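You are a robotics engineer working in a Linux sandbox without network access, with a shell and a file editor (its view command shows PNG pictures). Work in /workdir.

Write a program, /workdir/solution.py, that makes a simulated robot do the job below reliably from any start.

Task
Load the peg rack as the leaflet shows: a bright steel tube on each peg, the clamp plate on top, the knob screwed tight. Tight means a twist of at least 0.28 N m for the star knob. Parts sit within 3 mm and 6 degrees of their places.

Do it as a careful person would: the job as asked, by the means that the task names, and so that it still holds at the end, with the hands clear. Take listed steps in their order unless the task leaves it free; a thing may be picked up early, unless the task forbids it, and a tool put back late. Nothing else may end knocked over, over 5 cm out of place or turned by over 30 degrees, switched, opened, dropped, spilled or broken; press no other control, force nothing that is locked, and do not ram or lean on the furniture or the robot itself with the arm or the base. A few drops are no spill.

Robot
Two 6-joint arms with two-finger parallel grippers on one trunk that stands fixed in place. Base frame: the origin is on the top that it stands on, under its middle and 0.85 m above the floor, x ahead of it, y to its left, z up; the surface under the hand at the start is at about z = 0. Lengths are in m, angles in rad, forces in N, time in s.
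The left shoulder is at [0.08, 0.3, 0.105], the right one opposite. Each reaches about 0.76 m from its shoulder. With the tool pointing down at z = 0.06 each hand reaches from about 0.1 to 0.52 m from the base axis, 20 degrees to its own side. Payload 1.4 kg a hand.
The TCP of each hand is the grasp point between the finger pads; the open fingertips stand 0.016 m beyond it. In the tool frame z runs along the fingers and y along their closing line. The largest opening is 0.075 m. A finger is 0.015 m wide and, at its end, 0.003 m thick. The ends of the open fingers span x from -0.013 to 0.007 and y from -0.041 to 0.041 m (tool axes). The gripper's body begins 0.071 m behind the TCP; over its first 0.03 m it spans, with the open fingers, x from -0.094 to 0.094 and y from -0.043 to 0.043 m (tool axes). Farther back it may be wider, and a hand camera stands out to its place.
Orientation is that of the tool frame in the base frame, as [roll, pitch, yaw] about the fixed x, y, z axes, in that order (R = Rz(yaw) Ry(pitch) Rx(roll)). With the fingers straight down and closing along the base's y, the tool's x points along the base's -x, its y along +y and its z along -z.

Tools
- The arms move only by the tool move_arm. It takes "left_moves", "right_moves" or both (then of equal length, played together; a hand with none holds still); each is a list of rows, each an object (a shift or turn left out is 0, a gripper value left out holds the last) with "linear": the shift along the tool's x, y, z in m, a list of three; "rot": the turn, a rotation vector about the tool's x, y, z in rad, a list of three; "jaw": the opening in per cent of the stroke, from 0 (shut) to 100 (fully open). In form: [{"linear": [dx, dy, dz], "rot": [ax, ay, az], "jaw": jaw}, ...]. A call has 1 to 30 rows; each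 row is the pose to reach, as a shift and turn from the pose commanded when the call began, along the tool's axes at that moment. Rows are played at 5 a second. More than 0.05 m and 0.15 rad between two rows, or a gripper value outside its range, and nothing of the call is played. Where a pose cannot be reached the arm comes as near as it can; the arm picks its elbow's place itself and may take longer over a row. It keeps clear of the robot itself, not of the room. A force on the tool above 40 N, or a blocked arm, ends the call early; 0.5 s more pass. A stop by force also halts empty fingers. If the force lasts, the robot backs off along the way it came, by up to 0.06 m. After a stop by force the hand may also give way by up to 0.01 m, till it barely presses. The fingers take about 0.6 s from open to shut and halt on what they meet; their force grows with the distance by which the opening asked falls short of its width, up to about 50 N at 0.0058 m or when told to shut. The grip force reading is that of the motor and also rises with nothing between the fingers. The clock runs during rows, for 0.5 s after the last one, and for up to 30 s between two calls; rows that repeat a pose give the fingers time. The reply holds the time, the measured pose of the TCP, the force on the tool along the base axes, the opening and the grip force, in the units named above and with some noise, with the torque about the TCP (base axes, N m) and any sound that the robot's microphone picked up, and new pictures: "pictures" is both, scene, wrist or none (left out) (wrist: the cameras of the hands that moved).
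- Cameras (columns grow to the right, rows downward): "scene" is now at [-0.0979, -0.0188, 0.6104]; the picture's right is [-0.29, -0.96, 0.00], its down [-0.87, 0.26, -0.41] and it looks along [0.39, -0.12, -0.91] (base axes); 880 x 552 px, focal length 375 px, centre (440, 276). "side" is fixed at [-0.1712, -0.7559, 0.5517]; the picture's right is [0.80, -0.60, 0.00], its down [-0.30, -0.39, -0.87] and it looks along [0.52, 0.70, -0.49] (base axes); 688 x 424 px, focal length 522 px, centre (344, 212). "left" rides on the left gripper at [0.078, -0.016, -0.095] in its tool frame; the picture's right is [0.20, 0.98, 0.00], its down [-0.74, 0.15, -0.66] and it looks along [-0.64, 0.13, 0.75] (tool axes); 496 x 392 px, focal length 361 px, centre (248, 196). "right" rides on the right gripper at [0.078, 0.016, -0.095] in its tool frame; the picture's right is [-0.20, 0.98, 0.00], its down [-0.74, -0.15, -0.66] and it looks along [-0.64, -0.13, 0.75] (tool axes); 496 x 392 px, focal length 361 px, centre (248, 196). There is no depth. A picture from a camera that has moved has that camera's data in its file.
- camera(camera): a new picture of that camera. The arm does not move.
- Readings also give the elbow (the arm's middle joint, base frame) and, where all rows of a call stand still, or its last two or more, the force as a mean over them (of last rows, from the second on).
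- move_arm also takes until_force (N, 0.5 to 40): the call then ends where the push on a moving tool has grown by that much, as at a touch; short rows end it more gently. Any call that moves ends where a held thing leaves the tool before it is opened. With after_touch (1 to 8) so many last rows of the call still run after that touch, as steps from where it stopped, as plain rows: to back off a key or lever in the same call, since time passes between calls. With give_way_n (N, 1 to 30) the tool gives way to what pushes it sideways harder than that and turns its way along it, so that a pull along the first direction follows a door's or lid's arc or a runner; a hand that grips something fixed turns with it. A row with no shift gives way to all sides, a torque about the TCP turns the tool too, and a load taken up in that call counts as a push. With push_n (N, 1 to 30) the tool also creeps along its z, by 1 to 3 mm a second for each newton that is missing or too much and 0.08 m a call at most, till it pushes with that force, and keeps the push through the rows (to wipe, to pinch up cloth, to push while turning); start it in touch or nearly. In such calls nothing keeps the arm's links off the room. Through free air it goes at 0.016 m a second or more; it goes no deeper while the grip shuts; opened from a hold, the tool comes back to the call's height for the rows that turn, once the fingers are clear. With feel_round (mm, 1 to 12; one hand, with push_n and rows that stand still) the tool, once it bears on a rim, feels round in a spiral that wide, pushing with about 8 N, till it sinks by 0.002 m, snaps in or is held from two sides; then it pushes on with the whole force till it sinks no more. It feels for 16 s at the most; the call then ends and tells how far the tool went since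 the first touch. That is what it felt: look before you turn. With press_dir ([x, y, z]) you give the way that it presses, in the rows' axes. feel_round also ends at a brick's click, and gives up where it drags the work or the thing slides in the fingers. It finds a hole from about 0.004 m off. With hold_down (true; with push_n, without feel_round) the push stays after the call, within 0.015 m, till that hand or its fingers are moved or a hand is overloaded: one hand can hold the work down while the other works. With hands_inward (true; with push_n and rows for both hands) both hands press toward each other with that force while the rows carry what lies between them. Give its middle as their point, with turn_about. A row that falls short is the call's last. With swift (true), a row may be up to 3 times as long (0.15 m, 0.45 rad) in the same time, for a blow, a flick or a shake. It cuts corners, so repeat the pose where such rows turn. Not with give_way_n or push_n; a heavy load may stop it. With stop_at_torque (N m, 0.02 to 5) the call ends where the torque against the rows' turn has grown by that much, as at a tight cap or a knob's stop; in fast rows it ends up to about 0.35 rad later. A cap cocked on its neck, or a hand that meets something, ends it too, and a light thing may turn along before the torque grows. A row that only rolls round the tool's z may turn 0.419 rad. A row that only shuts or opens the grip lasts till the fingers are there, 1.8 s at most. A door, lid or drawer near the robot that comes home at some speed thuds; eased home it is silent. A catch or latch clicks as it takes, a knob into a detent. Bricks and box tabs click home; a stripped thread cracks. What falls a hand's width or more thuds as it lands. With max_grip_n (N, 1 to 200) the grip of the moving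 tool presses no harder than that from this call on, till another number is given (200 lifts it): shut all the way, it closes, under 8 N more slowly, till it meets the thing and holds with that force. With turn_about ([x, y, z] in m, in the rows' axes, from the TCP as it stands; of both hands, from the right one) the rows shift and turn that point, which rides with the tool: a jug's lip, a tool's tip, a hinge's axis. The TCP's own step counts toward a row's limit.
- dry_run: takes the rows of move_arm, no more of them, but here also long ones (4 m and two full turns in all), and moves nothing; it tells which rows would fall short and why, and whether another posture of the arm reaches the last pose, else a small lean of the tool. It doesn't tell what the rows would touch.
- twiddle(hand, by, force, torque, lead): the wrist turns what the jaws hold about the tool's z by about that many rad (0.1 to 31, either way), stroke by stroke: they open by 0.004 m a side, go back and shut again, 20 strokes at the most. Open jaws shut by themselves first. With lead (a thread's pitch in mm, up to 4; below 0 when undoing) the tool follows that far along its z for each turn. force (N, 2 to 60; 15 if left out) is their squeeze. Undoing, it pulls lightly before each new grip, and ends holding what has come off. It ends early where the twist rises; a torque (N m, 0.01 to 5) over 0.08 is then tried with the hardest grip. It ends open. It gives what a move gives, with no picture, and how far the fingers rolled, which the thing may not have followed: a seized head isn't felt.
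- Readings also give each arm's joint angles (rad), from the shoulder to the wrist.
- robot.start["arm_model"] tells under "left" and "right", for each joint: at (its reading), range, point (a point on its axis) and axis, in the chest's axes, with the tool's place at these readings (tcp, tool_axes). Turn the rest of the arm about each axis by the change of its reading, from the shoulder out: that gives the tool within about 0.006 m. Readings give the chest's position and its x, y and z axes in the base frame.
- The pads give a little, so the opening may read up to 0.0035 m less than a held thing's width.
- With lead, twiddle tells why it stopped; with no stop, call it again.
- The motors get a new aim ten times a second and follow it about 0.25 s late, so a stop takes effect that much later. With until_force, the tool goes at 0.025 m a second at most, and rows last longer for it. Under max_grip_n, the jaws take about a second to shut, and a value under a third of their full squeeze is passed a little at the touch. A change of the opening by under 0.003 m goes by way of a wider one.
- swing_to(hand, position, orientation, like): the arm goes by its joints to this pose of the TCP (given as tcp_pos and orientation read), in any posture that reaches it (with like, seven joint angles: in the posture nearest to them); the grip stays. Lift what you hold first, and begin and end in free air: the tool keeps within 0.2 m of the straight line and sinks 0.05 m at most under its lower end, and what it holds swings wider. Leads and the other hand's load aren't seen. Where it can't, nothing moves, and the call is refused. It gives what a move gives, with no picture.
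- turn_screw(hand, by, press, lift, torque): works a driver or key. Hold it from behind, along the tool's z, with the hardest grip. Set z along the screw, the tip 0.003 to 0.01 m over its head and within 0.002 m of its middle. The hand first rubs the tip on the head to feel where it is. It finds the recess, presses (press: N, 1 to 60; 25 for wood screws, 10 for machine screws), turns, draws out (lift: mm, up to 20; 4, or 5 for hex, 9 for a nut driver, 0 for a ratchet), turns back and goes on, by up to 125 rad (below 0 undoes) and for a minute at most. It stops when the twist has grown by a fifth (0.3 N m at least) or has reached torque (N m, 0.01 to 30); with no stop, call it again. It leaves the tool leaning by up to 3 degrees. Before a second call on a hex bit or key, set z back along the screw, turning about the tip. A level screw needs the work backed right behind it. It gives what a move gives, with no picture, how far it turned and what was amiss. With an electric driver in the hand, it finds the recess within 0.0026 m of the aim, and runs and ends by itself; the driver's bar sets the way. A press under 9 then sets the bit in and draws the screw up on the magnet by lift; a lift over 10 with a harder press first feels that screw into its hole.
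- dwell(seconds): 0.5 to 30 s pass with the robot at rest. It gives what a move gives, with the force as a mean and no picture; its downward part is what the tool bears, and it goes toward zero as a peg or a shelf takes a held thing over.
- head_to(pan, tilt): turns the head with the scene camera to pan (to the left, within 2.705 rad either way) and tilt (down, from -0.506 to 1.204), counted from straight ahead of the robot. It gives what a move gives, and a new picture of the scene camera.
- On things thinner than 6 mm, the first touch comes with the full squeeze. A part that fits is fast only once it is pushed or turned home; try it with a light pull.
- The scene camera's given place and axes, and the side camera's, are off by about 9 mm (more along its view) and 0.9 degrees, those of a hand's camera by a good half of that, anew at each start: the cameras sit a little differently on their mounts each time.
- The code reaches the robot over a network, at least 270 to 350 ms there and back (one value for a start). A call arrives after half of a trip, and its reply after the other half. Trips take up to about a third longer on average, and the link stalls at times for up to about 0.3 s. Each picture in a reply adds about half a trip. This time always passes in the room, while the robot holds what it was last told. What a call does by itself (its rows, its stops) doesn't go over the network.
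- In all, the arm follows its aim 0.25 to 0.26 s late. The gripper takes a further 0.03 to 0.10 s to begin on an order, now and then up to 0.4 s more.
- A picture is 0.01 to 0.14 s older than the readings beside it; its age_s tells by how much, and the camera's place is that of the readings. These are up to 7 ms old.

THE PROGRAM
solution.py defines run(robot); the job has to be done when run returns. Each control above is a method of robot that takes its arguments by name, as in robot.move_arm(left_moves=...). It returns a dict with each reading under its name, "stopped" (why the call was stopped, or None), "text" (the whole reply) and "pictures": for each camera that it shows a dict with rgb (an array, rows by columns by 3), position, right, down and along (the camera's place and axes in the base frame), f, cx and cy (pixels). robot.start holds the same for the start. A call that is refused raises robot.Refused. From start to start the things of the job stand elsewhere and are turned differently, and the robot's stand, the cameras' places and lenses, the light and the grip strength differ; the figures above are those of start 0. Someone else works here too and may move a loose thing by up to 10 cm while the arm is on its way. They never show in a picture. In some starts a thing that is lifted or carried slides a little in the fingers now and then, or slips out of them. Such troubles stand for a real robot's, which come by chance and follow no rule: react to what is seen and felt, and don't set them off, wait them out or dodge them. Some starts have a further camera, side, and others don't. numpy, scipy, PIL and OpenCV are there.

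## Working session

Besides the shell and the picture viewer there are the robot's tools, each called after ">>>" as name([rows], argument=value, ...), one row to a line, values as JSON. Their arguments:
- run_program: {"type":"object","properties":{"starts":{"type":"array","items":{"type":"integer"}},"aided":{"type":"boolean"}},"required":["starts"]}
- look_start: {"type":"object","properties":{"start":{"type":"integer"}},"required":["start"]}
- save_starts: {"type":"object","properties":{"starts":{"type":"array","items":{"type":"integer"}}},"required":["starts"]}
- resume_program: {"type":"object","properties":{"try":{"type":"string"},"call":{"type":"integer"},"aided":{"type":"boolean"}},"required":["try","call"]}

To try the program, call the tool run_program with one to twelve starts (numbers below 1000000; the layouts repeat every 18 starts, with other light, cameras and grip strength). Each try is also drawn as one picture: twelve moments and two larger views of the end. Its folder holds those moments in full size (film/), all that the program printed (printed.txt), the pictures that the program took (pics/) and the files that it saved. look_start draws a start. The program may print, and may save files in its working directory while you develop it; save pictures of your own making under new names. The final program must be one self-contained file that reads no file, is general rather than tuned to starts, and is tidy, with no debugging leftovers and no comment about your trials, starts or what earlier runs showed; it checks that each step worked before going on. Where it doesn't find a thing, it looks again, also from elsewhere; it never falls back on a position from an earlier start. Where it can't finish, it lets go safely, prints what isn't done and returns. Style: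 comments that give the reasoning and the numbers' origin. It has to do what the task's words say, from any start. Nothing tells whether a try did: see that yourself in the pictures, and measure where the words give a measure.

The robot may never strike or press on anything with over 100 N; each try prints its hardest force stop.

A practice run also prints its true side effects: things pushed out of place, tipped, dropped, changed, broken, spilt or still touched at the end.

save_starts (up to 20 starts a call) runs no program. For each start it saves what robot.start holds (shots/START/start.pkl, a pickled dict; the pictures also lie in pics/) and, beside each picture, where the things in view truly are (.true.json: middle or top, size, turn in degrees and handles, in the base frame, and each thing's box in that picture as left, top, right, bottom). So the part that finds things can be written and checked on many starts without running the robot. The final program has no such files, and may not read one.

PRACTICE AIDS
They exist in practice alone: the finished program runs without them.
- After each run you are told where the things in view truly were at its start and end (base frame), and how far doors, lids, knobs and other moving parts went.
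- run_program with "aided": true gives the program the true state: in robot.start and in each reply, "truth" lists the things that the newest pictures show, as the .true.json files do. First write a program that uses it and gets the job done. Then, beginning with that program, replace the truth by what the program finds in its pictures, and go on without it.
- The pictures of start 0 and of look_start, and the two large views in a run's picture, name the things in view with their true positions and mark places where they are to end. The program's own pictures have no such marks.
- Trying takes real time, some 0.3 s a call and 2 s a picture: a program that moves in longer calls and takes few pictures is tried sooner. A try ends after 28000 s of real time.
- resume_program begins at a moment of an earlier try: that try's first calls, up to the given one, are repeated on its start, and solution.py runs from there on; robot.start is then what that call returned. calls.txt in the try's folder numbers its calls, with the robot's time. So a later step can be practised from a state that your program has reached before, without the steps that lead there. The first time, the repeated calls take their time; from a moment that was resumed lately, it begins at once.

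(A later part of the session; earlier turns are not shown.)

```bash
cd /workdir; cat src/a_geom.py src/b_shapes.py
```

```text
"""Load the peg rack: a bright tube on each peg, the clamp plate on top, the star knob tight.

The head camera finds the things. The hand cameras then measure each part just before it is
gripped, and measure part and rack in one picture just before they are joined. Every view of the
rack also calibrates the arm, whose readings are some millimetres and degrees off. Each round
begins with a new look at the bench, so a part that was moved, missed or dropped is simply taken
again from where it then lies.

Lengths are in metres and angles in radians. A pose is a 4 x 4 matrix in the base frame.
"""
from itertools import product

import cv2
import numpy as np
from numpy.linalg import inv, norm
from scipy.ndimage import distance_transform_edt, gaussian_filter1d, map_coordinates
from scipy.spatial.transform import Rotation

MM = 0.001
X, Y, Z = range(3)


class Setback(Exception):
    """A step did not work; the round is given up and the bench is looked at anew."""


# ---------------------------------------------------------------------------------- geometry

def shift(x=0.0, y=0.0, z=0.0):
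    """A translation, or a stack of them."""
    T = np.tile(np.eye(4), np.broadcast(x, y, z).shape + (1, 1))
    T[..., X, 3], T[..., Y, 3], T[..., Z, 3] = x, y, z
    return T


def turn(axis, angle):
    """A rotation about a coordinate axis, or a stack of them."""
    T = np.tile(np.eye(4), np.shape(angle) + (1, 1))
    i, j = (axis + 1) % 3, (axis + 2) % 3
    T[..., i, i] = T[..., j, j] = np.cos(angle)
    T[..., j, i], T[..., i, j] = np.sin(angle), -np.sin(angle)
    return T


def pose(position, rotation):
    T = shift(*position)
    T[:3, :3] = rotation
    return T


def nudge(x):
    """The pose given by a shift and a rotation vector."""
    return pose(x[:3], Rotation.from_rotvec(x[3:6]).as_matrix())


def change(A, B):
    """Shift and rotation vector that lead from pose A to pose B, in the axes of A."""
    D = inv(A) @ B
    return np.r_[D[:3, 3], Rotation.from_matrix(D[:3, :3]).as_rotvec()]


def apply(T, points):
    return points @ np.swapaxes(T[..., :3, :3], -1, -2) + T[..., None, :3, 3]


def around(count):
    """Unit vectors evenly spread round a circle."""
    angles = np.arange(count) * 2 * np.pi / count
    return np.c_[np.cos(angles), np.sin(angles)]


DOWN = turn(Y, np.pi)
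PLUMB = np.array([0, 0, -1.0])


# ------------------------------------------------------------------------ shapes of the things

# What sets the inner side of an edge off from the outer one, as weights of red, green and blue.
ANY, BRIGHT, DARK, BLUE, RED, GREEN, ON_GREEN = range(7)
CUES = np.array([(0, 0, 0), (.5, .5, .5), (-.5, -.5, -.5), (-1, 0, 1), (1, -.5, -.5),
                 (-1, 2, -1), (1, -2, 1)], np.float32)
NEAR, FAR = 1, -1   # an edge that counts only where it faces the camera, or faces away from it


class Shape:
    """The edges that a thing shows in a picture. It is built in mm, with its axis along z."""

    def __init__(self, middle=0.0, outline_only=False):
        self.middle, self.outline_only = middle, outline_only
        self.solids = np.zeros((0, 5))   # cylinders that hide edges: x, y, radius, from z, to z
        self.walls = np.zeros((0, 6))    # points on cylinder flanks: x, y, z, radius, side, cue
        self.marks = np.zeros((0, 11))   # fixed edge points: place, tangent, outward, facing, cue

    def solid(self, radius, low, high, at=(0, 0)):
        row = np.array([*at, radius, low - self.middle, high - self.middle]) * MM
        self.solids = np.vstack([self.solids, row])

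    def wall(self, radius, low, high, cue, count, at=(0, 0)):
        for z in np.linspace(low, high, 2 * count + 1)[1::2] - self.middle:
            rows = [[*np.array([*at, z, radius]) * MM, side, cue] for side in (-1, 1)]
            self.walls = np.vstack([self.walls, rows])

    def mark(self, place, z, outward, cue, facing=0):
        row = [*np.array([*place, z - self.middle]) * MM, -outward[1], outward[0], 0,
               *outward, 0, facing, cue]
        self.marks = np.vstack([self.marks, row])

    def ring(self, radius, z, cue, count, at=(0, 0), facing=0):
        for outward in around(count):
            self.mark(at + radius * outward, z, outward, cue, facing)

    def edges(self, eye):
        """Edge points, tangents, outward directions and cues as seen from the point eye."""
        marks, walls = self.marks, self.walls
        away = eye[:2] - walls[:, :2]
        ratio = walls[:, 3] / (norm(away, axis=1) + 1e-9)
        angle = np.arctan2(away[:, 1], away[:, 0]) + walls[:, 4] * np.arccos(np.minimum(ratio, 1))
        flank = np.c_[np.cos(angle), np.sin(angle), 0 * angle]
        points = np.r_[marks[:, :3], walls[:, :3] + walls[:, 3:4] * flank]
        tangents = np.r_[marks[:, 3:6], np.tile([0, 0, 1.0], (len(walls), 1))]
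        outward = np.r_[marks[:, 6:9], flank]
        facing = np.sum((eye - marks[:, :3]) * marks[:, 6:9], 1)
        shown = np.r_[marks[:, 9] * facing >= 0, ratio < 0.77]
        return points, tangents, outward, np.r_[marks[:, 10], walls[:, 5]].astype(int), shown

    def hides(self, eye, points, slack=0.3 * MM):
        """Whether the line of sight from eye to each point runs through one of the solids."""
        solids, ray = self.solids, (points - eye)[:, None]
        start = eye[:2] - solids[:, :2]
        a = ray[..., X] ** 2 + ray[..., Y] ** 2 + 1e-12
        b = ray[..., X] * start[:, X] + ray[..., Y] * start[:, Y]
        square = b * b - a * ((start ** 2).sum(1) - (solids[:, 2] - slack) ** 2)
        root, rise = np.sqrt(np.maximum(square, 0)), ray[..., Z] + 1e-12
        low, high = (solids[:, 3] + slack - eye[Z]) / rise, (solids[:, 4] - slack - eye[Z]) / rise
        enter = np.maximum(np.maximum((-b - root) / a, np.minimum(low, high)), 0)
        leave = np.minimum(np.minimum((-b + root) / a, np.maximum(low, high)), 1)
        return ((square > 0) & (enter < leave)).any(1)


# The sizes below are those of the kit, measured by fitting these shapes to close pictures.
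BOARD_HALF, BOARD_TOP = np.array([0.31, 0.08]), 0.012
PEGS = 50 * around(6)                                   # mm; the plate's pads lie on the same circle
DISC_TOP, PEG_TOP, STUD_TOP = 0.010, 0.034, 0.114       # above the rack's foot


def board_shape():
    shape = Shape()
    for k, outward in enumerate(around(4)):
        along = np.array([-outward[1], outward[0]])
        for t in np.linspace(-0.9, 0.9, 50 if k % 2 else 16):
            place = (outward + t * along) * BOARD_HALF / MM
            shape.mark(place, 0, outward, GREEN, FAR)
            shape.mark(place, -5, outward, GREEN, NEAR)   # the side face fades to black
    return shape


def rack_shape():
    shape = Shape()
    shape.solid(71.5, 0, 9.5)
    shape.ring(72, 8.6, ON_GREEN, 90, facing=FAR)
    shape.ring(71.8, 1.3, ON_GREEN, 90, facing=NEAR)
    for peg in PEGS:
        shape.solid(11.25, 10, 31.2, peg)
        shape.solid(8.2, 30, 34, peg)
        shape.ring(11.25, 11, BLUE, 20, peg, NEAR)
        shape.wall(11.25, 12, 31, BLUE, 4, peg)
        shape.ring(11.25, 31.2, BLUE, 20, peg, FAR)
        shape.ring(8.2, 34, ANY, 16, peg, NEAR)
    shape.solid(7, 9, 70)
    shape.wall(7, 12, 70, ANY, 12)
    shape.ring(7, 70, ANY, 12, facing=NEAR)
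    shape.solid(5, 70, 112)
    shape.wall(5, 78, 111, ANY, 12)
    shape.ring(4, 114, ANY, 14, facing=NEAR)
    shape.ring(5, 113, ANY, 14, facing=FAR)
    return shape


def tube_shape():
    # The flanks of a standing tube mirror the ground and hardly show; its dark bore always does.
    shape = Shape(middle=30)
    shape.solid(15.7, 0.5, 59.5)
    shape.wall(15.7, 0, 60, ANY, 16)
    shape.ring(15.7, 0.5, ANY, 32)
    shape.ring(15.7, 59.5, ANY, 32)
    shape.ring(11.8, 59.5, DARK, 48)
    return shape


def lying_tube_shape():
    # It mirrors the ceiling, and is brighter than its ends and its shadow. Its -x side is up.
    shape = Shape(middle=30)
    shape.solid(15.7, 0.5, 59.5)
    shape.wall(15.7, 0, 60, BRIGHT, 24)
    for z in (0.5, 59.5):
        for outward in around(32)[10:23]:
            shape.mark(15.7 * outward, z, outward, BRIGHT)
            shape.marks[-1, 6:9] = 0, 0, np.sign(z - 30)
        shape.ring(11.8, z, DARK, 12)
    return shape


def plate_shape():
    shape = Shape(middle=19)
    shape.solid(16, 10, 38)
    shape.wall(16, 17, 38, ANY, 4)
    shape.ring(16, 38, ANY, 36)
    shape.ring(5.4, 38, DARK, 20)
    for pad, along in zip(PEGS, around(6)):
        shape.solid(15.5, 10, 16, pad)
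        shape.ring(15.5, 16, ANY, 28, pad)
        for reach in (21, 31):
            shape.solid(7, 10, 15.7, reach * along)
        for reach in np.linspace(18, 33, 5):
            for side in (-1, 1):
                outward = side * np.array([-along[1], along[0]])
                shape.mark(reach * along + 7.1 * outward, 15.7, outward, BRIGHT)
    return shape


def knob_shape():
    # Red on red shows no edge, so only the outline counts, and the dark mouth of the thread.
    shape = Shape(middle=16, outline_only=True)
    shape.solid(12.8, 0, 19)
    shape.wall(12.8, 1, 16, RED, 6)
    shape.ring(12.8, 0, RED, 30)
    shape.ring(4.8, 0, DARK, 12)
    shape.solid(17.3, 19.5, 31)
    for k, lobe in enumerate(14.9 * around(7)):
        shape.solid(6.4, 19.5, 31, lobe)
        shape.wall(6.4, 20, 30.5, RED, 5, lobe)
        for angle in k * 2 * np.pi / 7 + np.linspace(-0.7, 0.7, 5):
            outward = np.array([np.cos(angle), np.sin(angle)])
            for z in (19.5, 31):
                shape.mark(lobe + 6.4 * outward, z, outward, RED)
    return shape


def resting(height, lean=0.0, headings=(0,), spins=(0,)):
    """Poses in which a part can rest: its middle so high over the ground, its axis so leaning."""
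    return [shift(z=height) @ turn(Z, heading) @ turn(Y, lean) @ turn(Z, spin)
            for heading in headings for spin in spins]


class Kind:
    """One kind of thing: how it looks, the room that it takes, how it rests and is gripped.

    shapes: its edges when it stands and, if they differ, when it lies. bulk: cylinders round it,
    in mm from its foot. grip: the point of its axis, over its middle, that goes between the
    fingers, beyond the TCP by beyond; it is lower by slant in a grip from the side. tilts: the
    angles, in degrees, that the fingers may make with its axis. pivot: by how much it may have
    tipped in the fingers. seated: how near its place it has to come when lowered.
    """

    def __init__(self, name, shapes, bulk, height=0.0, width=0.0, rests=(),
                 grip=0.0, beyond=0.0, slant=0.0, tilts=(), pivot=0.08, seated=0.005):
        self.name, self.shapes, self.height, self.width, self.rests = name, shapes, height, width, rests
        self.grip, self.beyond, self.slant, self.tilts = grip, beyond, slant, np.radians(tilts)
        self.pivot, self.seated = pivot, seated
        self.bulk = np.array(bulk) * MM - [0, 0, 0, height / 2, height / 2]


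COMPASS = np.arange(24) * np.pi / 12
# A part is stood up by a grip at about 50 degrees, and shifted as it lies by one at about 90.
ANY_TILT = (-130, -110, -90, -70, -50, -35, -18, 0, 18, 35, 50, 70, 90, 110, 130)
BOARD = board_shape()
RACK = Kind("peg rack", [rack_shape()],
            [(0, 0, 72, 0, 10), (0, 0, 6, 0, 114)] + [(*peg, 11.3, 0, 34) for peg in PEGS])
TUBE = Kind("tube", [tube_shape(), lying_tube_shape()], [(0, 0, 15.5, 0, 60)], 0.060, 0.031,
            resting(0.030) + resting(0.0155, np.pi / 2, COMPASS[:12]),
            grip=0.018, beyond=0.005, slant=0.018, tilts=ANY_TILT)
PLATE = Kind("clamp plate", [plate_shape()], [(0, 0, 16, 0, 38), (0, 0, 65.5, 0, 16)], 0.038, 0.032,
             resting(0.019, spins=np.arange(8) * np.pi / 24),
             grip=0.011, beyond=0.005, tilts=(-24, -12, 0, 12, 24))
# The knob stands on its stem, leans on stem and head, or lies on two of its seven lobes.
KNOB = Kind("star knob", [knob_shape()], [(0, 0, 13, 0, 16), (0, 0, 21.3, 16, 32)], 0.032, 0.041,
            resting(0.016, spins=np.arange(4) * np.pi / 14)
            + resting(0.019, 1.12, COMPASS, [np.pi / 7]) + resting(0.021, np.pi / 2, COMPASS, [np.pi / 7]),
            grip=0.006, beyond=0.001, tilts=ANY_TILT, pivot=0.015, seated=0.0035)


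class Thing:
    """A thing at the pose T. It is sure once a hand has seen it from close by, or put it there."""

    def __init__(self, kind, T, sure=False):
        self.kind, self.T, self.sure = kind, T, sure

    @property
    def place(self):
        return self.T[:3, 3]

    @property
    def standing(self):
        return self.T[Z, Z] > 0.9

    @property
    def shape(self):
        return self.kind.shapes[0 if self.standing else -1]

    def moved(self, x):
        """Its pose after a shift x[:3], a lean x[3:5] about its middle and a spin x[5] about its axis."""
        return shift(*self.place) @ nudge(np.r_[x[:5], 0]) @ shift(*-self.place) @ self.T @ turn(Z, x[5])
```

```bash
cd /workdir; cat src/c_view.py
```

```text
# ---------------------------------------------------------------------------------- pictures

TABLE_LEVEL = 160.0   # pictures are scaled so that the bare table is a neutral grey of this level
MARGIN = 160          # pixels of blank round the edge fields, over twice the widest search


class Edges:
    """The points of some shapes' edges that a picture should show."""

    def __init__(self, rows):
        self.points, self.pixels, self.normals, self.cues, self.body = map(np.concatenate, zip(*rows))


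class View:
    """A picture, with the pose of its camera."""

    def __init__(self, picture):
        image = picture["rgb"].astype(np.float32)
        sample = image[::4, ::4].reshape(-1, 3)
        low, high = sample.min(1), sample.max(1)
        greenish = sample[:, 1] > 1.03 * np.maximum(sample[:, 0], sample[:, 2])
        table = sample[(high < 245) & (low > 70) & (low > 0.62 * high) & ~greenish]
        self.image = image * np.float32(TABLE_LEVEL / np.median(table, 0) if len(table) > 50 else 1)
        self.focal = picture["f"]
        self.centre = np.array([picture["cx"], picture["cy"]]) - 0.5   # array indices are pixel middles
        U, _, V = np.linalg.svd(np.array([picture["right"], picture["down"], picture["along"]]).T)
        self.pose = pose(picture["position"], U @ V)
        self.free = np.ones(image.shape[:2], bool)
        self.fields = {}

    def pixels(self, points):
        """Where points, given in the camera's frame, lie in the picture."""
        return points[..., :2] / np.maximum(points[..., 2:], 1e-3) * self.focal + self.centre

    def project(self, points):
        return self.pixels(apply(inv(self.pose), points))

    def rays(self, pixels):
        return (pixels - self.centre) / self.focal @ self.pose[:3, :2].T + self.pose[:3, Z]

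    def nearest(self, pixel, place):
        """The point on a pixel's ray that is nearest to a place whose height is well known."""
        weights, ray, eye = np.array([1, 1, 25]), self.rays(pixel), self.pose[:3, 3]
        return eye + ray * (weights * ray @ (place - eye)) / (weights * ray @ ray)

    def ground(self, pixels, z):
        """Where the rays through pixels meet the level z."""
        rays = self.rays(pixels)
        return self.pose[:3, 3] + rays * (z - self.pose[Z, 3]) / np.minimum(rays[..., 2:], -1e-3)

    def lookup(self, array, pixels):
        rows, columns = self.free.shape
        return array[np.clip(pixels[..., 1] + 0.5, 0, rows - 1).astype(int),
                     np.clip(pixels[..., 0] + 0.5, 0, columns - 1).astype(int)]

    def shows(self, pixels):
        inside = (pixels > 2) & (pixels < np.array(self.free.shape[::-1]) - 3)
        return inside[..., 0] & inside[..., 1] & self.lookup(self.free, pixels)

    def cover(self, hulls, grow):
        """A mask of the convex hulls of sets of pixels, grown by so many pixels."""
        mask = np.zeros(self.free.shape, np.uint8)
        for hull in hulls:
            cv2.fillConvexPoly(mask, cv2.convexHull(np.clip(hull, -5000, 5000).round().astype(np.int32)), 1)
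        return cv2.dilate(mask, np.ones((2 * grow + 1,) * 2, np.uint8)) > 0

    def silhouette(self, thing, grow):
        circle = around(12)
        hulls = [np.concatenate([np.c_[(x, y) + radius * circle, [z] * 12] for z in (low, high)])
                 for x, y, radius, low, high in thing.kind.bulk]
        return self.cover([self.project(apply(thing.T, hull)) for hull in hulls], grow)

    def conceal(self, middles, radii):
        """Hides what lies behind some balls."""
        seen = apply(inv(self.pose), middles)
        ahead = seen[:, Z] > radii
        rims = np.array(np.meshgrid(*[[-1, 0, 1]] * 3)).reshape(3, -1).T
        rims = rims / np.maximum(norm(rims, axis=1, keepdims=True), 1)
        self.hide(self.cover(self.pixels(seen[ahead, None] + radii[ahead, None, None] * rims), 1))

    def edges(self, shapes, poses, clip=True, cue=None):
        """The edges in sight of shapes at these poses in the camera's frame."""
        rows, back = [], [inv(T) for T in poses]
        for k, (shape, T) in enumerate(zip(shapes, poses)):
            eye = back[k][:3, 3]
            points, tangents, outward, cues, shown = shape.edges(eye)
            across = np.cross(points - eye, tangents)
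            across *= np.sign(np.sum(across * outward, 1, keepdims=True))
            across /= norm(across, axis=1, keepdims=True) + 1e-12
            if shape.outline_only:
                shown &= (cues == DARK) | ~shape.hides(eye, 2 * (points + 0.4 * MM * across) - eye)
            seen = apply(T, points)
            pixels = self.pixels(seen)
            if clip:
                shown &= self.shows(pixels)
            if cue is not None:
                shown &= cues == cue
            for other, B in zip(shapes, back):
                shown[shown] = ~other.hides(B[:3, 3], apply(B, seen[shown]))
            normals = (across @ T[:3, :3].T)[:, :2]
            normals /= norm(normals, axis=1, keepdims=True) + 1e-12
            rows.append([a[shown] for a in (points, pixels, normals, cues, np.full(len(cues), k))])
        return Edges(rows)

    def hide(self, mask):
        self.free = self.free & ~mask
        for field in self.fields.values():
            field[MARGIN:-MARGIN, MARGIN:-MARGIN][mask] = 0

    def field(self, cue, blur):
        """Each pixel's edge direction as a complex number, short where the edge is faint."""
        if (cue, blur) not in self.fields:
            smooth = cv2.GaussianBlur(self.image, (0, 0), 0.8 * blur)
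            slope = np.gradient(smooth, axis=1) + 1j * np.gradient(smooth, axis=0)
            faint = 3.0 / blur   # grey levels a pixel, well over the cameras' grain
            if cue == ANY:       # squaring drops the sign
                value = (slope ** 2).mean(2) / ((abs(slope) ** 2).mean(2) + faint ** 2)
            else:
                slope = slope @ CUES[cue]
                value = -slope / np.hypot(abs(slope), 2 * faint)
            self.fields[cue, blur] = np.pad(value * self.free, MARGIN).astype(np.complex64)
        return self.fields[cue, blur]

    def slide(self, edges, reach, blur):
        """The shift within reach pixels at which the picture bears the edges out best, and how
        well it does: 1 at best, about 0 by chance."""
        steps = np.arange(-int(reach / blur), int(reach / blur) + 1) * blur
        shifts = np.stack(np.meshgrid(steps, steps), -1).reshape(-1, 2)
        size = np.array(self.free.shape[::-1])
        stride = np.array([1, size[0] + 2 * MARGIN])
        index = (np.clip(edges.pixels, -MARGIN / 2, size + MARGIN / 2) + MARGIN + 0.5).astype(int) @ stride
        scores = np.zeros(len(shifts))
        for cue in np.unique(edges.cues):
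            mine = edges.cues == cue
            wanted = (edges.normals[mine] @ [1, -1j]) ** (2 if cue == ANY else 1)
            seen = self.field(cue, blur).take((shifts @ stride)[:, None] + index[mine])
            scores += (seen @ wanted.astype(np.complex64)).real
        return shifts[scores.argmax()], scores.max() / max(len(index), 1)

    def score(self, thing, blur, cue=None):
        """How well the picture bears out a thing's edges, or those with one cue. Up to a third
        of them may be out of sight."""
        seen, whole = (self.edges([thing.shape], [inv(self.pose) @ thing.T], clip, cue) for clip in (True, False))
        return self.slide(seen, 0, blur)[1] * min(1.5 * len(seen.cues) / max(len(whole.cues), 1), 1)

    def match(self, edges, reach):
        """How far along its normal each edge point's best edge lies, and a weight for that."""
        half = int(2.5 * reach + 3)
        steps, normals = np.arange(-half, half + 0.1, 0.5), edges.normals
        profile = 0
        for side in (-1, 0, 1):
            start = edges.pixels + side * normals[:, ::-1] * [1, -1]
            grid = (start[:, None] + normals[:, None] * steps[:, None]).astype(np.float32)
            profile = profile + cv2.remap(self.image, grid, None, cv2.INTER_LINEAR,
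                                          borderMode=cv2.BORDER_REPLICATE) / 3
        slope = -2 * gaussian_filter1d(profile, 1.2, axis=1, order=1, mode="nearest")
        strength = np.where((edges.cues == ANY)[:, None], norm(slope, axis=2),
                            np.einsum("nsc,nc->ns", slope, CUES[edges.cues]))
        a, b, c = strength[:, :-2], strength[:, 1:-1], strength[:, 2:]
        weight = ((b > a) & (b >= c) & (b > 2.5)) * b / (abs(b) + 12)
        best = np.argmax(weight * np.exp(-0.5 * (steps[1:-1] / reach) ** 2), 1)
        a, b, c, weight = (array[np.arange(len(best)), best] for array in (a, b, c, weight))
        peak = np.clip((a - c) / np.minimum(a - 2 * b + c, -1e-6), -1, 1)
        return steps[best + 1] + 0.25 * peak, weight

    def fit(self, shapes, poses, prior, start=None, reaches=(4, 3, 2, 1.5, 1, 1)):
        """Robust least squares for the x with which shapes at poses(x) lie on the picture's edges.

        prior is the covariance of x about zero. Returns x, its covariance, and for each shape
        how many edge points were borne out to a pixel and how many are in sight.
        """
        stiff = inv(prior)
        x = np.zeros(len(prior)) if start is None else np.array(start, float)
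        for reach in reaches:
            edges = self.edges(shapes, poses(x))
            if len(edges.cues) < 8:
                return x, prior, np.zeros(len(shapes)), np.zeros(len(shapes))

            def along(x):
                T = np.array(poses(x))[edges.body]
                return np.sum(self.pixels(apply(T, edges.points[:, None])[:, 0]) * edges.normals, 1)

            offset, weight = self.match(edges, reach)
            J = (np.array([along(x + step) for step in 1e-5 * np.eye(len(x))]) - along(x)).T / 1e-5
            step = np.zeros(len(x))
            for scale in reach * np.array([1, 0.7, 0.5, 0.5]):
                JW = J.T * weight / (1 + ((offset - J @ step) / scale) ** 2) ** 2
                step = np.linalg.solve(JW @ J + stiff, JW @ offset - stiff @ x)
            x = x + step
        good = (weight > 0.2) & (abs(offset - J @ step) < 1)
        borne, seen = (np.bincount(edges.body, weights, len(shapes)) for weights in (good, None))
        return x, inv(JW @ J + stiff), borne, seen


def spread(*sigmas):
    """The covariance of independent errors of these sizes."""
    return np.diag(np.hstack(sigmas) ** 2.0)
```

```bash
cd /workdir; cat src/d_bench.py
```

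```text
# --------------------------------------------------------------------------------- the bench

class Bench:
    """What is known of the things on the bench, and how they are found in pictures."""

    def __init__(self):
        self.board = self.rack = None
        self.loose, self.mounted = [], []
        self.blanks = []       # what a hand came for and did not find
        self.distance = None   # from each of the CELLS to the nearest clutter

    def level(self, place):
        """The height of the ground at places: that of the kit's board, or the table's."""
        local = (np.asarray(place)[..., :2] - self.board[:2, 3]) @ self.board[:2, :2]
        return np.where((abs(local) < BOARD_HALF).all(-1), BOARD_TOP, 0.0)

    def find_kit(self, view):
        """Finds the board and the rack on it. Returns how the camera truly sits, or None."""
        red, green, blue = np.moveaxis(cv2.blur(view.image, (3, 3)), 2, 0)
        rows, columns = np.nonzero((green > 1.25 * red) & (green > 1.15 * blue) & (green > 35))
        board = view.ground(np.c_[columns, rows], BOARD_TOP)[:, :2]
        board = board[within_reach(board)]
        if len(board) < 3000:
            return None
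        board = board[norm(board - np.median(board, 0), axis=1) < 0.45]
        axis = np.linalg.eigh(np.cov(board.T))[1][:, 1]
        heading = turn(Z, np.arctan2(axis[1], axis[0]))
        rows, columns = np.nonzero((blue > 1.6 * red) & (blue > 1.2 * green) & (blue > 70))
        pegs = view.ground(np.c_[columns, rows], BOARD_TOP + PEG_TOP - 0.008)[:, :2]
        pegs = pegs[(abs((pegs - board.mean(0)) @ heading[:2, :2]) < [0.2, 0.08]).all(1)]
        if len(pegs) < 100:
            return None
        kit = shift(*np.median(pegs, 0), BOARD_TOP) @ heading
        middle = view.project(kit[None, :3, 3])
        slid, _ = view.slide(view.edges([RACK.shapes[0]], [inv(view.pose) @ kit]), 30, 1)
        kit[:3, 3] = view.ground(middle + slid, BOARD_TOP)

        def flat(x):
            return shift(*x[:2]) @ turn(Z, x[2])

        def poses(x):
            board = inv(view.pose @ nudge(x[:6])) @ kit @ flat(x[6:9])
            return [board, board @ flat(x[9:])]

        # The camera is off by 9 mm and 0.9 degrees; the rack sits square in the board's middle.
        prior = spread([0.007, 0.007, 0.012], [0.012] * 3, [0.03, 0.03, 0.1], [0.002, 0.002, 0.02])
        x, _, borne, seen = view.fit([BOARD, RACK.shapes[0]], poses, prior, reaches=(10, 7, 5, 3, 2, 1.5, 1, 1))
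        if (borne <= 0.4 * seen).any():
            return None
        self.board = kit @ flat(x[6:9])
        self.rack = Thing(RACK, self.board @ flat(x[9:]))
        return nudge(x[:6])

    def follow_rack(self, view):
        """Notices if the rack, which stands loose, has been moved with all that is on it."""
        things, back, place = [self.rack] + self.mounted, inv(view.pose), self.rack.place.copy()
        shapes = [thing.shape for thing in things]

        def motion(x):
            return shift(*x[:2]) @ shift(*place) @ turn(Z, x[2]) @ shift(*-place)

        def poses(x):
            return [back @ motion(x) @ thing.T for thing in things]

        # 70 pixels are over 0.1 m, and the pegs repeat every sixth of a turn.
        (slid, _), angle = max(((view.slide(view.edges(shapes, poses([0, 0, angle])), 70, 1), angle)
                                for angle in np.radians([0, -10, 10, -20, 20, 30])), key=lambda entry: entry[0][1])
        start = (view.ground(view.project(place[None])[0] + slid, place[Z]) - place)[:2]
        x, _, borne, seen = view.fit(shapes, poses, spread(0.1, 0.1, 0.5), [*start, angle])
        log('rack',(x*1000).round(1),round(borne.sum()/seen.sum(),2))  #D
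        if borne.sum() > 0.45 * seen.sum() and (norm(x[:2]) > 0.008 or abs(x[2]) > 0.1):
            for thing in things:
                thing.T = motion(x) @ thing.T

    def refine(self, view, thing, reaches):
        """Fits a resting thing to the picture."""
        (x, y, z), back, start = thing.place, inv(view.pose), thing.T
        # It rests level, unless it is the plate or has fallen over, and reaches over the board's edge.
        on_edge = np.ptp(self.level(thing.place[:2] + (0.065 if thing.kind is PLATE else 0.02) * around(8))) > 0
        askew = on_edge and (thing.kind is PLATE or not thing.standing)
        lean = 0.1 if askew else 0.01
        prior = spread([0.01, 0.01, 0.004 if askew else 0.001], [lean, lean, 0.3], 0.5)

        def moved(v):
            return shift(x, y, z) @ nudge(v) @ shift(-x, -y, -z) @ start @ turn(Z, v[6] * (thing.kind is not TUBE))

        thing.T = moved(view.fit([thing.shape], lambda v: [back @ moved(v)], prior, reaches=reaches)[0])

    def spot(self, view, kind, rests, seeds, reach, blur):
        """Tries resting poses round some places. Returns the things that might be there, the
        likeliest first."""
        back, found = inv(view.pose), []
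        for seed in seeds:
            for level, rest in product(set(self.level(seed[:2] + 0.025 * around(4))), rests):
                thing = Thing(kind, shift(*seed[:2], level) @ rest)
                bore = kind is TUBE and thing.standing
                edges = view.edges([thing.shape], [back @ thing.T], False, DARK if bore else None)
                slid, score = view.slide(edges, reach, blur)
                if score > (0.55 if bore else 0.2):
                    thing.T[:3, 3] = view.nearest(view.project(thing.place[None])[0] + slid, thing.place)
                    if level in self.level(thing.place[:2] + 0.006 * around(4)):
                        found.append((score + UPRIGHT * thing.standing, thing))
        return [thing for _, thing in sorted(found, key=lambda entry: -entry[0])]

    def pick_out(self, view, candidates, count, blur, rigour):
        """Takes the best borne out of the candidates, one by one. What a thing covers is then
        hidden, so that no edge is explained twice."""
        places, tried, kept = [], [], []
        for thing in candidates:
            twins = sum(norm(thing.place - place) < 0.025 for place in places)
            if twins < 5 and len(places) < 5 * (count + 3) and looks_right(view, thing, blur, 0.6 * rigour):
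                places.append(thing.place.copy())
                self.refine(view, thing, blur * np.array([2, 1.5, 1, 0.7]))
                tried.append(thing)
        tried = [thing for thing in tried if looks_right(view, thing, blur, rigour)]
        while tried and len(kept) < count:
            for thing in tried:
                thing.score = view.score(thing, blur)
            best = max(tried, key=lambda thing: thing.score + UPRIGHT * thing.standing)
            if best.score < LIKELY:
                break
            kept.append(best)
            tried = [thing for thing in tried if not among(thing, kept)]
            if not best.standing:
                view.hide(view.silhouette(best, 1))
        for thing in kept:
            view.hide(view.silhouette(thing, 1))
        return kept

    def search(self, view, kind, rests, count, rigour):
        """Looks for up to count things of a kind in these resting poses."""
        # Blur by the scale of the picture, so that a tube is about 20 blurred pixels wide.
        distance = norm(view.ground(view.centre, 0) - view.pose[:3, 3])
        blur = int(np.clip(round(view.focal * TUBE.width / distance / 20), 1, 3))
        reach = (20 if kind is PLATE else 10) * blur
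        if kind is KNOB:
            _, _, sizes, seeds = cv2.connectedComponentsWithStats((is_red(view.image) & view.free).astype(np.uint8))
            seeds = seeds[1:][sizes[1:, cv2.CC_STAT_AREA] > 60 * blur ** 2]
        else:
            rows, columns = view.free.shape
            seeds = np.mgrid[reach:columns:2 * reach, reach:rows:2 * reach].reshape(2, -1).T.astype(float)
        if kind is not KNOB and len(rests) > 1:   # to save time, only where there are bright edges
            edgy = abs(view.field(ANY, blur)[MARGIN:-MARGIN, MARGIN:-MARGIN]) > 0.5
            bright = view.image.min(2) > 0.7 * TABLE_LEVEL
            busy = cv2.blur((edgy & bright).astype(np.float32), (2 * reach + 9 * blur,) * 2)
            seeds = seeds[view.lookup(busy, seeds) > 0.03]
        seeds = view.ground(seeds, 0.025)
        away = abs(seeds - self.rack.place)
        seeds = seeds[within_reach(seeds) & (away[:, X] < LEAFLET - 0.02) & (away[:, Y] < 0.6)]
        candidates = [thing for thing in self.spot(view, kind, rests, seeds, reach, blur) if not among(thing, self.blanks)]
        return self.pick_out(view, candidates, count, blur, rigour)

    def look_over(self, view, rigour=1.0):
        """Returns the loose parts that a picture shows, the easiest to tell being sought first."""
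        for thing in [self.rack] + self.mounted:
            view.hide(view.silhouette(thing, 1))
        found = []
        for kind, rests in (KNOB, KNOB.rests), (PLATE, PLATE.rests), (TUBE, TUBE.rests[:1]), (TUBE, TUBE.rests[1:]):
            count = self.missing(kind) - sum(thing.kind is kind for thing in found)
            count += EXTRA * (kind is TUBE)  #D
            found += self.search(view, kind, rests, count, rigour) if count else []
        return found

    def update(self, found):
        """Takes new findings in. What is sure stays as it is, until a hand fails to find it."""
        self.loose = [thing for thing in self.loose if thing.sure and self.missing(thing.kind)]
        self.loose += [thing for thing in found if not among(thing, self.loose)]

    def missing(self, kind):
        """How many parts of a kind are not yet in their places."""
        return (len(PEGS) if kind is TUBE else 1) - sum(thing.kind is kind for thing in self.mounted)

    def map_clutter(self, view, robot):
        """Maps what else stands about, given the mask of the robot's own arms.

        Things stand on the table, so a spot is taken up to the height to which the plumb line
        over it keeps within their pixels. That includes what lies hidden behind them.
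        """
        known = np.any([view.silhouette(thing, 2) for thing in [self.rack] + self.mounted + self.loose], 0) | robot
        odd = dark_things(view, known)
        pixels = view.project(CELLS.reshape(-1, 3)).reshape(CELLS.shape[:3] + (2,))
        inside = ((pixels > 0) & (pixels < view.free.shape[::-1])).all(-1)
        taken = np.logical_and.accumulate(view.lookup(odd | known, pixels) & inside, 2)
        taken &= view.lookup(odd, pixels[:, :, :1])
        # The leaflet, too pale to be mapped so, stands 0.3 m behind the rack; no part lies that far.
        taken |= (CELLS[..., X] > self.rack.place[X] + LEAFLET) & (CELLS[..., Z] < 0.27)
        self.taken = taken  #D
        self.distance = CELL * np.where(taken, 0.5 - distance_transform_edt(taken), distance_transform_edt(~taken) - 0.5)


LIKELY = 0.25
UPRIGHT = 0.05
LEAFLET = 0.3
EXTRA = 0  #D


def among(thing, others):
    """Whether the thing is one of the others, seen again; two parts cannot be so near."""
    return any(other.kind is thing.kind and norm(other.place - thing.place) < 0.025 for other in others)


def is_red(image):
    """The knob's bright red; the fixture board beside the kit is a much darker one."""
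    return (image[..., 0] > 1.9 * image[..., 1:].max(-1)) & (image[..., 0] > 0.5 * TABLE_LEVEL)


def dark_things(view, known):
    """A mask of all that is dark or coloured and no part of the kit, with what it encloses."""
    red, green, blue = np.moveaxis(cv2.blur(view.image, (3, 3)), 2, 0)
    board = (green > 1.15 * red) & (green > 1.1 * blue) & (green > 25)
    odd = (((green < 0.45 * TABLE_LEVEL) | (red > 1.4 * green)) & ~(board | known)).astype(np.uint8)
    odd = cv2.morphologyEx(cv2.morphologyEx(odd, cv2.MORPH_CLOSE, np.ones((3, 3))), cv2.MORPH_OPEN, np.ones((7, 7)))
    outlines = cv2.findContours(odd, cv2.RETR_EXTERNAL, cv2.CHAIN_APPROX_SIMPLE)[0]
    return cv2.drawContours(odd, outlines, -1, 1, -1) > 0


def looks_right(view, thing, blur, rigour):
    """Whether the picture shows the thing's surface where it would be. At a rigour of 1, the
    limits lie midway between what tubes and what their lookalikes give."""
    def colours(points):
        pixels = view.project(points)
        return view.lookup(view.image, pixels)[view.shows(pixels)]

    if thing.kind is not TUBE:
        inside = view.image[view.silhouette(thing, 0) & view.free]
        if thing.kind is KNOB:
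            return len(inside) > 30 and is_red(inside).mean() > 0.35
        return len(inside) > 30 and np.percentile(inside.min(1), 85) > 0.5 * TABLE_LEVEL
    if thing.standing:   # a bright rim tells it from the black cylinders
        rim = colours(apply(thing.T, np.c_[0.0138 * around(24), [TUBE.height / 2] * 24]))
        return len(rim) > 8 and np.median(rim.min(1)) > 0.5 * TABLE_LEVEL and view.score(thing, blur, DARK) > 0.8 * rigour
    # Unlike bare table between two shadows, a lying tube is shaded from side to side.
    across = np.cross(thing.T[:3, Z], thing.place - view.pose[:3, 3])
    axis = thing.place + np.linspace(-0.02, 0.02, 9)[:, None] * thing.T[:3, Z]
    stripes = [colours(axis + side * across / norm(across)) for side in np.linspace(-0.013, 0.013, 11)]
    shades = [np.median(stripe.min(1)) for stripe in stripes if len(stripe) > 2]
    thing.sh = (min(shades), max(shades)) if shades else (0,1)  #D
    return (len(shades) > 6 and max(shades) > rigour * TABLE_LEVEL
            and 0.45 * rigour * TABLE_LEVEL < min(shades) < max(shades) / (1 + 0.4 * rigour))


def within_reach(places):
    """Whether places lie before the robot, where one of its hands might get to them."""
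    x, y = places[..., X], abs(places[..., Y])
    return (x > 0.02) & (np.hypot(x - 0.06, y - 0.3) < 0.66)


CELL = 0.008
CELLS = np.moveaxis(np.mgrid[0:0.68:CELL, -0.96:0.96:CELL, 0:0.32:CELL], 0, -1)
```

```bash
cd /workdir; cat src/e_arm.py
```

```text
# ----------------------------------------------------------------------------------- the arms

# Link lengths and joint ranges are those of robot.start["arm_model"], in the plane of the arm:
# turn, shoulder, elbow, wrist pitch, wrist yaw, roll.
UPPER_ARM, FOREARM, WRIST, TCP = 0.264, (-0.06, 0.245), 0.074, (0.044, 0.0, 0.166)
SHOULDER = (0.02, 0.0, 0.105)
LOWEST = np.array([-2.58, -1.535, 0.035, -1.535, -1.535, -2.059])
HIGHEST = np.array([2.58, 2.059, 3.054, 1.535, 1.535, 2.059])
PARK = np.array([0, -0.6, 1.5, 0.1, 0, 0])   # upright, out of the head camera's way
# Rows go astray where the wrist comes over the first joint's axis, so it is kept this far before it.
WRIST_OUT = 0.07
# By how much friction makes each joint trail its command, measured by driving it to and fro.
DRAG = np.array([7, 15, 13, 14, 10, 9]) * 1e-3
# The errors of an arm's calibration (see Arm) to begin with, the readings' 2 to 6 degrees being
# mostly the wrist's, and what they change by from pose to pose, by sag and play.
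UNCALIBRATED = spread([0.012, 0.012, 0.005], [0.015, 0.015, 0.02], [0.015, 0.01, 0.012, 0.02, 0.04, 0.05], [0.0] * 6)
DRIFT = spread([0.0005] * 3, [0.0] * 3, [0.001, 0.001, 0.002, 0.003, 0.002, 0.003], [0.0] * 6)
STROKE = 0.075
# Corners of a finger's outline: x, distance outward from its gripping face, z (tool axes).
FINGER_BACK = np.array([(5.8, 2.6, 15.6), (5.7, 7.6, -11.8), (5.8, 20.9, -43.9)]) * MM
FINGER_FACE = np.array([(4.8, 0, 15.6), (-7.1, -0.3, 13.5), (-41.9, 1.6, -25.1)]) * MM


def links(q):
    """Frames of forearm, wrist and tool over the arm's foot, for joint angles or a stack of them."""
    q = np.moveaxis(q, -1, 0)
    forearm = turn(Z, q[0]) @ shift(*SHOULDER) @ turn(Y, q[1]) @ shift(z=UPPER_ARM) @ turn(Y, q[2])
    wrist = forearm @ shift(FOREARM[0], 0, FOREARM[1]) @ turn(Y, q[3]) @ shift(z=WRIST)
    return forearm, wrist, wrist @ turn(X, q[4]) @ turn(Z, q[5]) @ shift(*TCP)


def angles_for(T):
    """The joint angles that put the tool at T over the arm's foot; NaN where it is out of reach."""
    centre = T[..., :3, 3] - T[..., :3, :3] @ TCP
    swivel = np.arctan2(centre[..., Y], centre[..., X])
    M = turn(Z, -swivel) @ T
    pitch = np.arctan2(M[..., X, Z], M[..., Z, Z]) % (2 * np.pi)
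    out = np.hypot(centre[..., X], centre[..., Y]) - SHOULDER[X] - WRIST * np.sin(pitch)
    up = centre[..., Z] - SHOULDER[Z] - WRIST * np.cos(pitch)
    length = np.hypot(*FOREARM)
    cosine = (out ** 2 + up ** 2 - UPPER_ARM ** 2 - length ** 2) / (2 * UPPER_ARM * length)
    able = (abs(cosine) < 0.99) & (np.hypot(centre[..., X], centre[..., Y]) > WRIST_OUT)
    bend = np.arccos(np.where(able, cosine, np.nan))
    shoulder = np.arctan2(out, up) - np.arctan2(length * np.sin(bend), UPPER_ARM + length * cosine)
    elbow = bend - np.arctan2(*FOREARM)
    return np.stack([swivel, shoulder, elbow, pitch - shoulder - elbow,
                     -np.arcsin(np.clip(M[..., Y, Z], -1, 1)), np.arctan2(M[..., Y, X], M[..., Y, Y])], -1)


def finger_shape(gap):
    shape = Shape()
    for side in (-1, 1):
        back, face = ((corners + [0, gap / 2, 0]) * [1, side, 1] for corners in (FINGER_BACK, FINGER_FACE))
        for a, b, outward, count in ((*back[:2], side, 14), (*back[1:], side, 24),
                                     (*face[:2], -side, 6), (*face[1:], -side, 24)):
            for point in np.linspace(a, b, 2 * count + 1)[1::2]:
                shape.marks = np.vstack([shape.marks, [*point, *(b - a), 0, outward, 0, 0, DARK]])
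    return shape


def hand_balls(gap):
    """Balls (x, y, z, radius) that fill the hand, from pictures of it; the fingers are wedges."""
    finger = [(x, radius, z, radius) for z, radius, xs in (
        (14.5, 1.5, (-6, 0, 5)), (5, 2.5, (-13, -4, 4)), (-3, 3, (-19, -8, 3)), (-12, 4, (-26, -12, 2)),
        (-25, 6.5, (-36, -18, 0)), (-40, 10, (-52, -28, -4)), (-60, 14, (-78, -54, -30, -6))) for x in xs]
    finger = np.array(finger) * MM + [0, gap / 2, 0, 0]
    rail = [(x, y, -90, 22) for x in (-76, -44, -12) for y in (-28, 0, 28)]
    motor = [(-44, 0, z, 36) for z in (-120, -150, -185)]
    camera = [(88, -18, -106, 24), (88, 18, -106, 24), (45, 0, -125, 20), (10, 0, -135, 20)]
    return np.r_[finger, finger * [1, -1, 1, 1], np.array(rail + motor + camera) * MM]


FOOT_PLATE = np.array([(-36, -100, 0), (-36, 100, 0), (36, 100, 0), (36, -100, 0)]) * MM
NO_BALLS = np.zeros((0, 4))
WRIST_BALLS = np.array([(-62, 0, 0, 45), (0, 0, -74, 48)]) * MM
FOREARM_BALLS = np.array([(-60, 0, 175, 42), (-60, 0, 105, 42), (-25, 0, 20, 60)]) * MM


class Arm:
    """One arm with its hand camera. Joint angles q are always those that the motors read."""

    def __init__(self, robot, hand):
        self.robot, self.hand, self.side = robot, hand, 1 if hand == "left" else -1
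        self.note(robot.start)
        self.aim, self.command = self.q, self.q
        self.way, self.offset = np.zeros(6), np.zeros(6)
        self.foot = shift(0.06, 0.3 * self.side)
        tool = pose(self.reply[hand + "_tcp_pos"],
                    Rotation.from_euler("xyz", self.reply[hand + "_orientation"]).as_matrix())
        self.given_mount = inv(tool) @ View(self.reply["pictures"][hand]).pose
        # The errors of the foot's pose, of the joints' zeros and of the camera's mount. The
        # foot's also take up what the head camera got wrong, as that sets the frame in which the
        # things are known.
        self.error = np.zeros(18)
        self.doubt = UNCALIBRATED + spread([0.0] * 12, [0.005, 0.005, 0.007], [0.007] * 3)
        self.mount_known, self.viewpoints, self.failures = False, [], []
        self.load = self.source = None   # the part in the hand, and the tool's pose where it was taken
        self.refuge = None               # during close work, the pose in free air to draw back to
        self.view()

    def note(self, reply):
        joints, flip = reply[self.hand + "_joint angles"], -self.side   # the left arm is mirrored
        self.q = np.array([flip * joints[0], joints[1], joints[3], joints[4],
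                           flip * (joints[5] - np.pi / 2), flip * joints[6]])
        self.gap, self.reply = reply[self.hand + "_finger_gap"], reply

    def grips(self, kind):
        """Whether the shut fingers hold something of this kind's width; the pads give by up to 3.5 mm."""
        return -0.005 < self.gap - kind.width < 0.003

    def tool(self, q=None, error=None):
        """The true pose of the tool, as well as it is known."""
        error = self.error if error is None else error
        return self.foot @ nudge(error) @ links((self.q if q is None else q) + error[6:12])[2]

    def mount(self, error=None):
        """The camera's pose in the tool's frame."""
        return self.given_mount @ nudge((self.error if error is None else error)[12:])

    def camera(self, error=None):
        return self.tool(error=error) @ self.mount(error)

    def solve(self, T, margin=0.02):
        """The joint angles for true tool poses; NaN where a joint would come too near its stop."""
        q = angles_for(inv(self.foot @ nudge(self.error)) @ T) - self.error[6:12]
        return np.where(((q > LOWEST + margin) & (q < HIGHEST - margin)).all(-1, keepdims=True), q, np.nan)

    def above(self, q, rise):
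        """Joint angles that put the tool so much higher than q does. Where the wrist cannot keep
        it as upright there, it leans out from the arm's foot."""
        T = self.tool(q)
        pivot = shift(*T[:3, 3]) @ turn(Z, q[0])
        poses = shift(z=rise) @ pivot @ turn(Y, -0.04 * np.arange(12)) @ inv(pivot) @ T
        return next((raised for raised in self.solve(poses) if np.isfinite(raised[0])), q)

    def balls(self, q, gap, load=NO_BALLS):
        """Middles and radii of the balls that fill arm, hand and load at these joint angles."""
        groups = FOREARM_BALLS, WRIST_BALLS, np.r_[hand_balls(gap), load]
        foot = self.foot @ nudge(self.error)
        middles = [apply(foot @ frame, group[:, :3]) for frame, group in zip(links(q + self.error[6:12]), groups)]
        return np.concatenate(middles, -2), np.concatenate(groups)[:, 3]

    def upper_arm(self, q):
        """Points along the arm's foot and its upper arm."""
        elbow = links(q)[0][..., None, :3, 3]
        upper = np.linspace(1, 0, 7)[:, None] * SHOULDER[Z] * -PLUMB + np.linspace(0, 1, 7)[:, None] * elbow
        return apply(self.foot, np.concatenate([0.4 * upper[..., :1, :], upper], -2))

    def mask(self, view):
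        """Hides the arm in a picture of another camera."""
        view.conceal(*self.balls(self.q, self.gap))
        view.conceal(self.upper_arm(self.q), np.array([0.05, 0.055] + [0.042] * 5 + [0.06]))
        view.hide(view.cover([view.project(apply(self.foot, FOOT_PLATE))], 2))

    # Seeing

    def view(self):
        """The picture of the last reply, posed by the calibration and with the fingers masked."""
        view = View(self.reply["pictures"][self.hand])
        if self.gap > 0.07 and not self.mount_known:
            self.find_mount(view)
        hulls = []
        for side in (-1, 1):
            (tip, knee, root), face = FINGER_BACK, FINGER_FACE
            middle = [knee, knee * [1, 0, 1], (-0.029, 0, knee[Z])]
            for corners in ([tip, *face[:2]], [root, (0.006, 0.03, -0.075), (0.006, 0, -0.075), (-0.066, 0, -0.055)]):
                corners = (np.array(corners + middle) + [0, self.gap / 2, 0]) * [1, side, 1]
                hulls.append(view.pixels(apply(inv(self.mount()), corners)))
        view.hide(view.cover(hulls, 3))
        view.pose = self.camera()
        return view

    def find_mount(self, view):
        """Measures how the camera sits on the hand, from where it sees the open fingers."""
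        shapes, fits = [finger_shape(self.gap)], []

        def poses(x):
            return [inv(self.mount() @ nudge(x))]

        for ahead in np.arange(-18, 19, 4) * MM:
            start = np.array([0, 0, ahead, 0, 0, 0])
            slid, _ = view.slide(view.edges(shapes, poses(start)), 70, 2)
            start[:2] = -slid / view.focal * (0.105 - ahead)   # the fingers are about 0.105 m away
            fits.append(view.fit(shapes, poses, self.prior(self.mount), start, (8, 6, 4, 3, 2, 1.5, 1, 1)))
        x, covariance, borne, seen = max(fits, key=lambda fit: fit[2][0])
        log('mount',self.hand,(x*1000).round(1),borne,seen)  #D
        if borne[0] > 0.6 * seen[0]:
            self.learn(self.mount, x, covariance)
            self.mount_known = True

    def slope(self, frame):
        """How the pose frame(error) follows from the errors."""
        return np.array([change(frame(), frame(self.error + step)) for step in 1e-5 * np.eye(18)]).T / 1e-5

    def prior(self, frame):
        """The covariance of that pose."""
        J = self.slope(frame)
        return J @ (self.doubt + DRIFT) @ J.T

    def learn(self, frame, seen, covariance):
        """A Kalman step: a fit with prior(frame) has put the pose at this nudge from frame()."""
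        prior = self.prior(frame)
        gain = (self.doubt + DRIFT) @ self.slope(frame).T @ inv(prior)
        self.error = self.error + gain @ seen
        self.doubt = self.doubt + DRIFT - gain @ (prior - covariance) @ gain.T

    # Moving

    def move(self, path=(), gap=None, rest=1, look=False):
        """Plays joint angles, one row each, and then rests so many rows.

        Each joint is commanded past its goal by its drag, in the way that it is going.
        """
        commands = [self.command]
        for q in path:
            self.way = np.where(abs(q - self.aim) > 3e-4, np.sign(q - self.aim), self.way)
            self.aim, command = q, np.clip(q + self.offset + DRAG * self.way, LOWEST, HIGHEST)
            steps = int(stride(np.array([commands[-1], command]), 0.046, 0.138)[0]) + 1
            commands += list(np.linspace(commands[-1], command, steps + 1)[1:])
        commands = commands[1:] + commands[-1:] * rest
        for first in range(0, len(commands), 30):
            chunk, start = commands[first:first + 30], links(self.command)[2]
            rows = [{"linear": step[:3].tolist(), "rot": step[3:].tolist()}
                    for step in (change(start, T) for T in links(np.array(chunk))[2])]
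            if gap is not None:
                for row in rows:
                    row["jaw"] = float(np.clip(100 * gap / STROKE, 0, 100))
            pictures = "wrist" if look and first + 30 >= len(commands) else "none"
            self.note(self.robot.move_arm(**{self.hand + "_moves": rows}, pictures=pictures))
            self.command = chunk[-1]
            astray = "out of reach" in self.reply["text"] or abs(self.q - self.command)[:5].max() > 0.15
            if self.reply["stopped"] or astray:
                reason = self.reply["stopped"] or "it does not follow its rows"
                self.take_over()
                raise Setback(f"the {self.hand} arm was stopped: {reason}")

    def take_over(self):
        """Rows count from the commanded pose, which isn't told after a stop or the robot's own
        routines. So the arm is sent to where it stands, which makes that pose known again."""
        self.aim = self.command = np.clip(self.q, LOWEST, HIGHEST)
        self.way, self.offset = np.zeros(6), np.zeros(6)
        T = self.foot @ links(self.command)[2]
        self.note(self.robot.swing_to(hand=self.hand, position=T[:3, 3].tolist(),
                                      orientation=Rotation.from_matrix(T[:3, :3]).as_euler("xyz").tolist()))

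    def line(self, goal, step=0.008, start=None):
        """Joint angles along the straight line to the pose goal, from where the tool was last sent."""
        start = self.tool(self.aim) if start is None else start
        way = change(start, goal)
        count = int(max(norm(way[:3]) / step, norm(way[3:]) / (5 * step))) + 1
        path = self.solve(np.array([start @ nudge(way * k / count) for k in range(1, count + 1)]), -0.02)
        if np.isnan(path).any():
            raise Setback(f"the {self.hand} arm cannot follow a straight line")
        return path

    def settle(self, goal, onward, within, tries=4, **options):
        """Comes to rest at a pose close by, ready to go on in the direction onward.

        Friction is repeatable only while no joint turns back. So the joints take a run-up in the
        way that they will go next, and each try is shifted by part of the miss before it.
        """
        behind = shift(*-0.005 * np.asarray(onward)) @ goal
        start, end = self.line(behind)[-1], self.line(goal)[-1]
        way = np.where(abs(end - start) > 3e-4, np.sign(end - start), np.where(end < self.aim, -1, 1))
        for _ in range(tries):
            run_up = np.linspace(start - 0.008 * way, end, 4)
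            self.move(np.r_[self.line(behind)[:-1], run_up[:1], run_up], **options)
            self.offset = np.clip(self.offset + 0.6 * (end - self.q), -0.04, 0.04)
            miss = self.tool()[:3, 3] - goal[:3, 3]
            if norm(miss) > 0.012:
                raise Setback(f"the {self.hand} hand is held up")
            if norm(np.cross(miss, onward)) < within and abs(miss @ onward) < 0.002:
                break


def stride(path, length, angle):
    """The steps of a joint path, in units of so much way or turn of the tool, whichever is more."""
    T = links(path)[2]
    steps = inv(T[:-1]) @ T[1:]
    turned = np.arccos(np.clip((np.trace(steps, axis1=1, axis2=2) - 2) / 2, -1, 1))
    return np.maximum(norm(steps[:, :3, 3], axis=1) / length, turned / angle)
```

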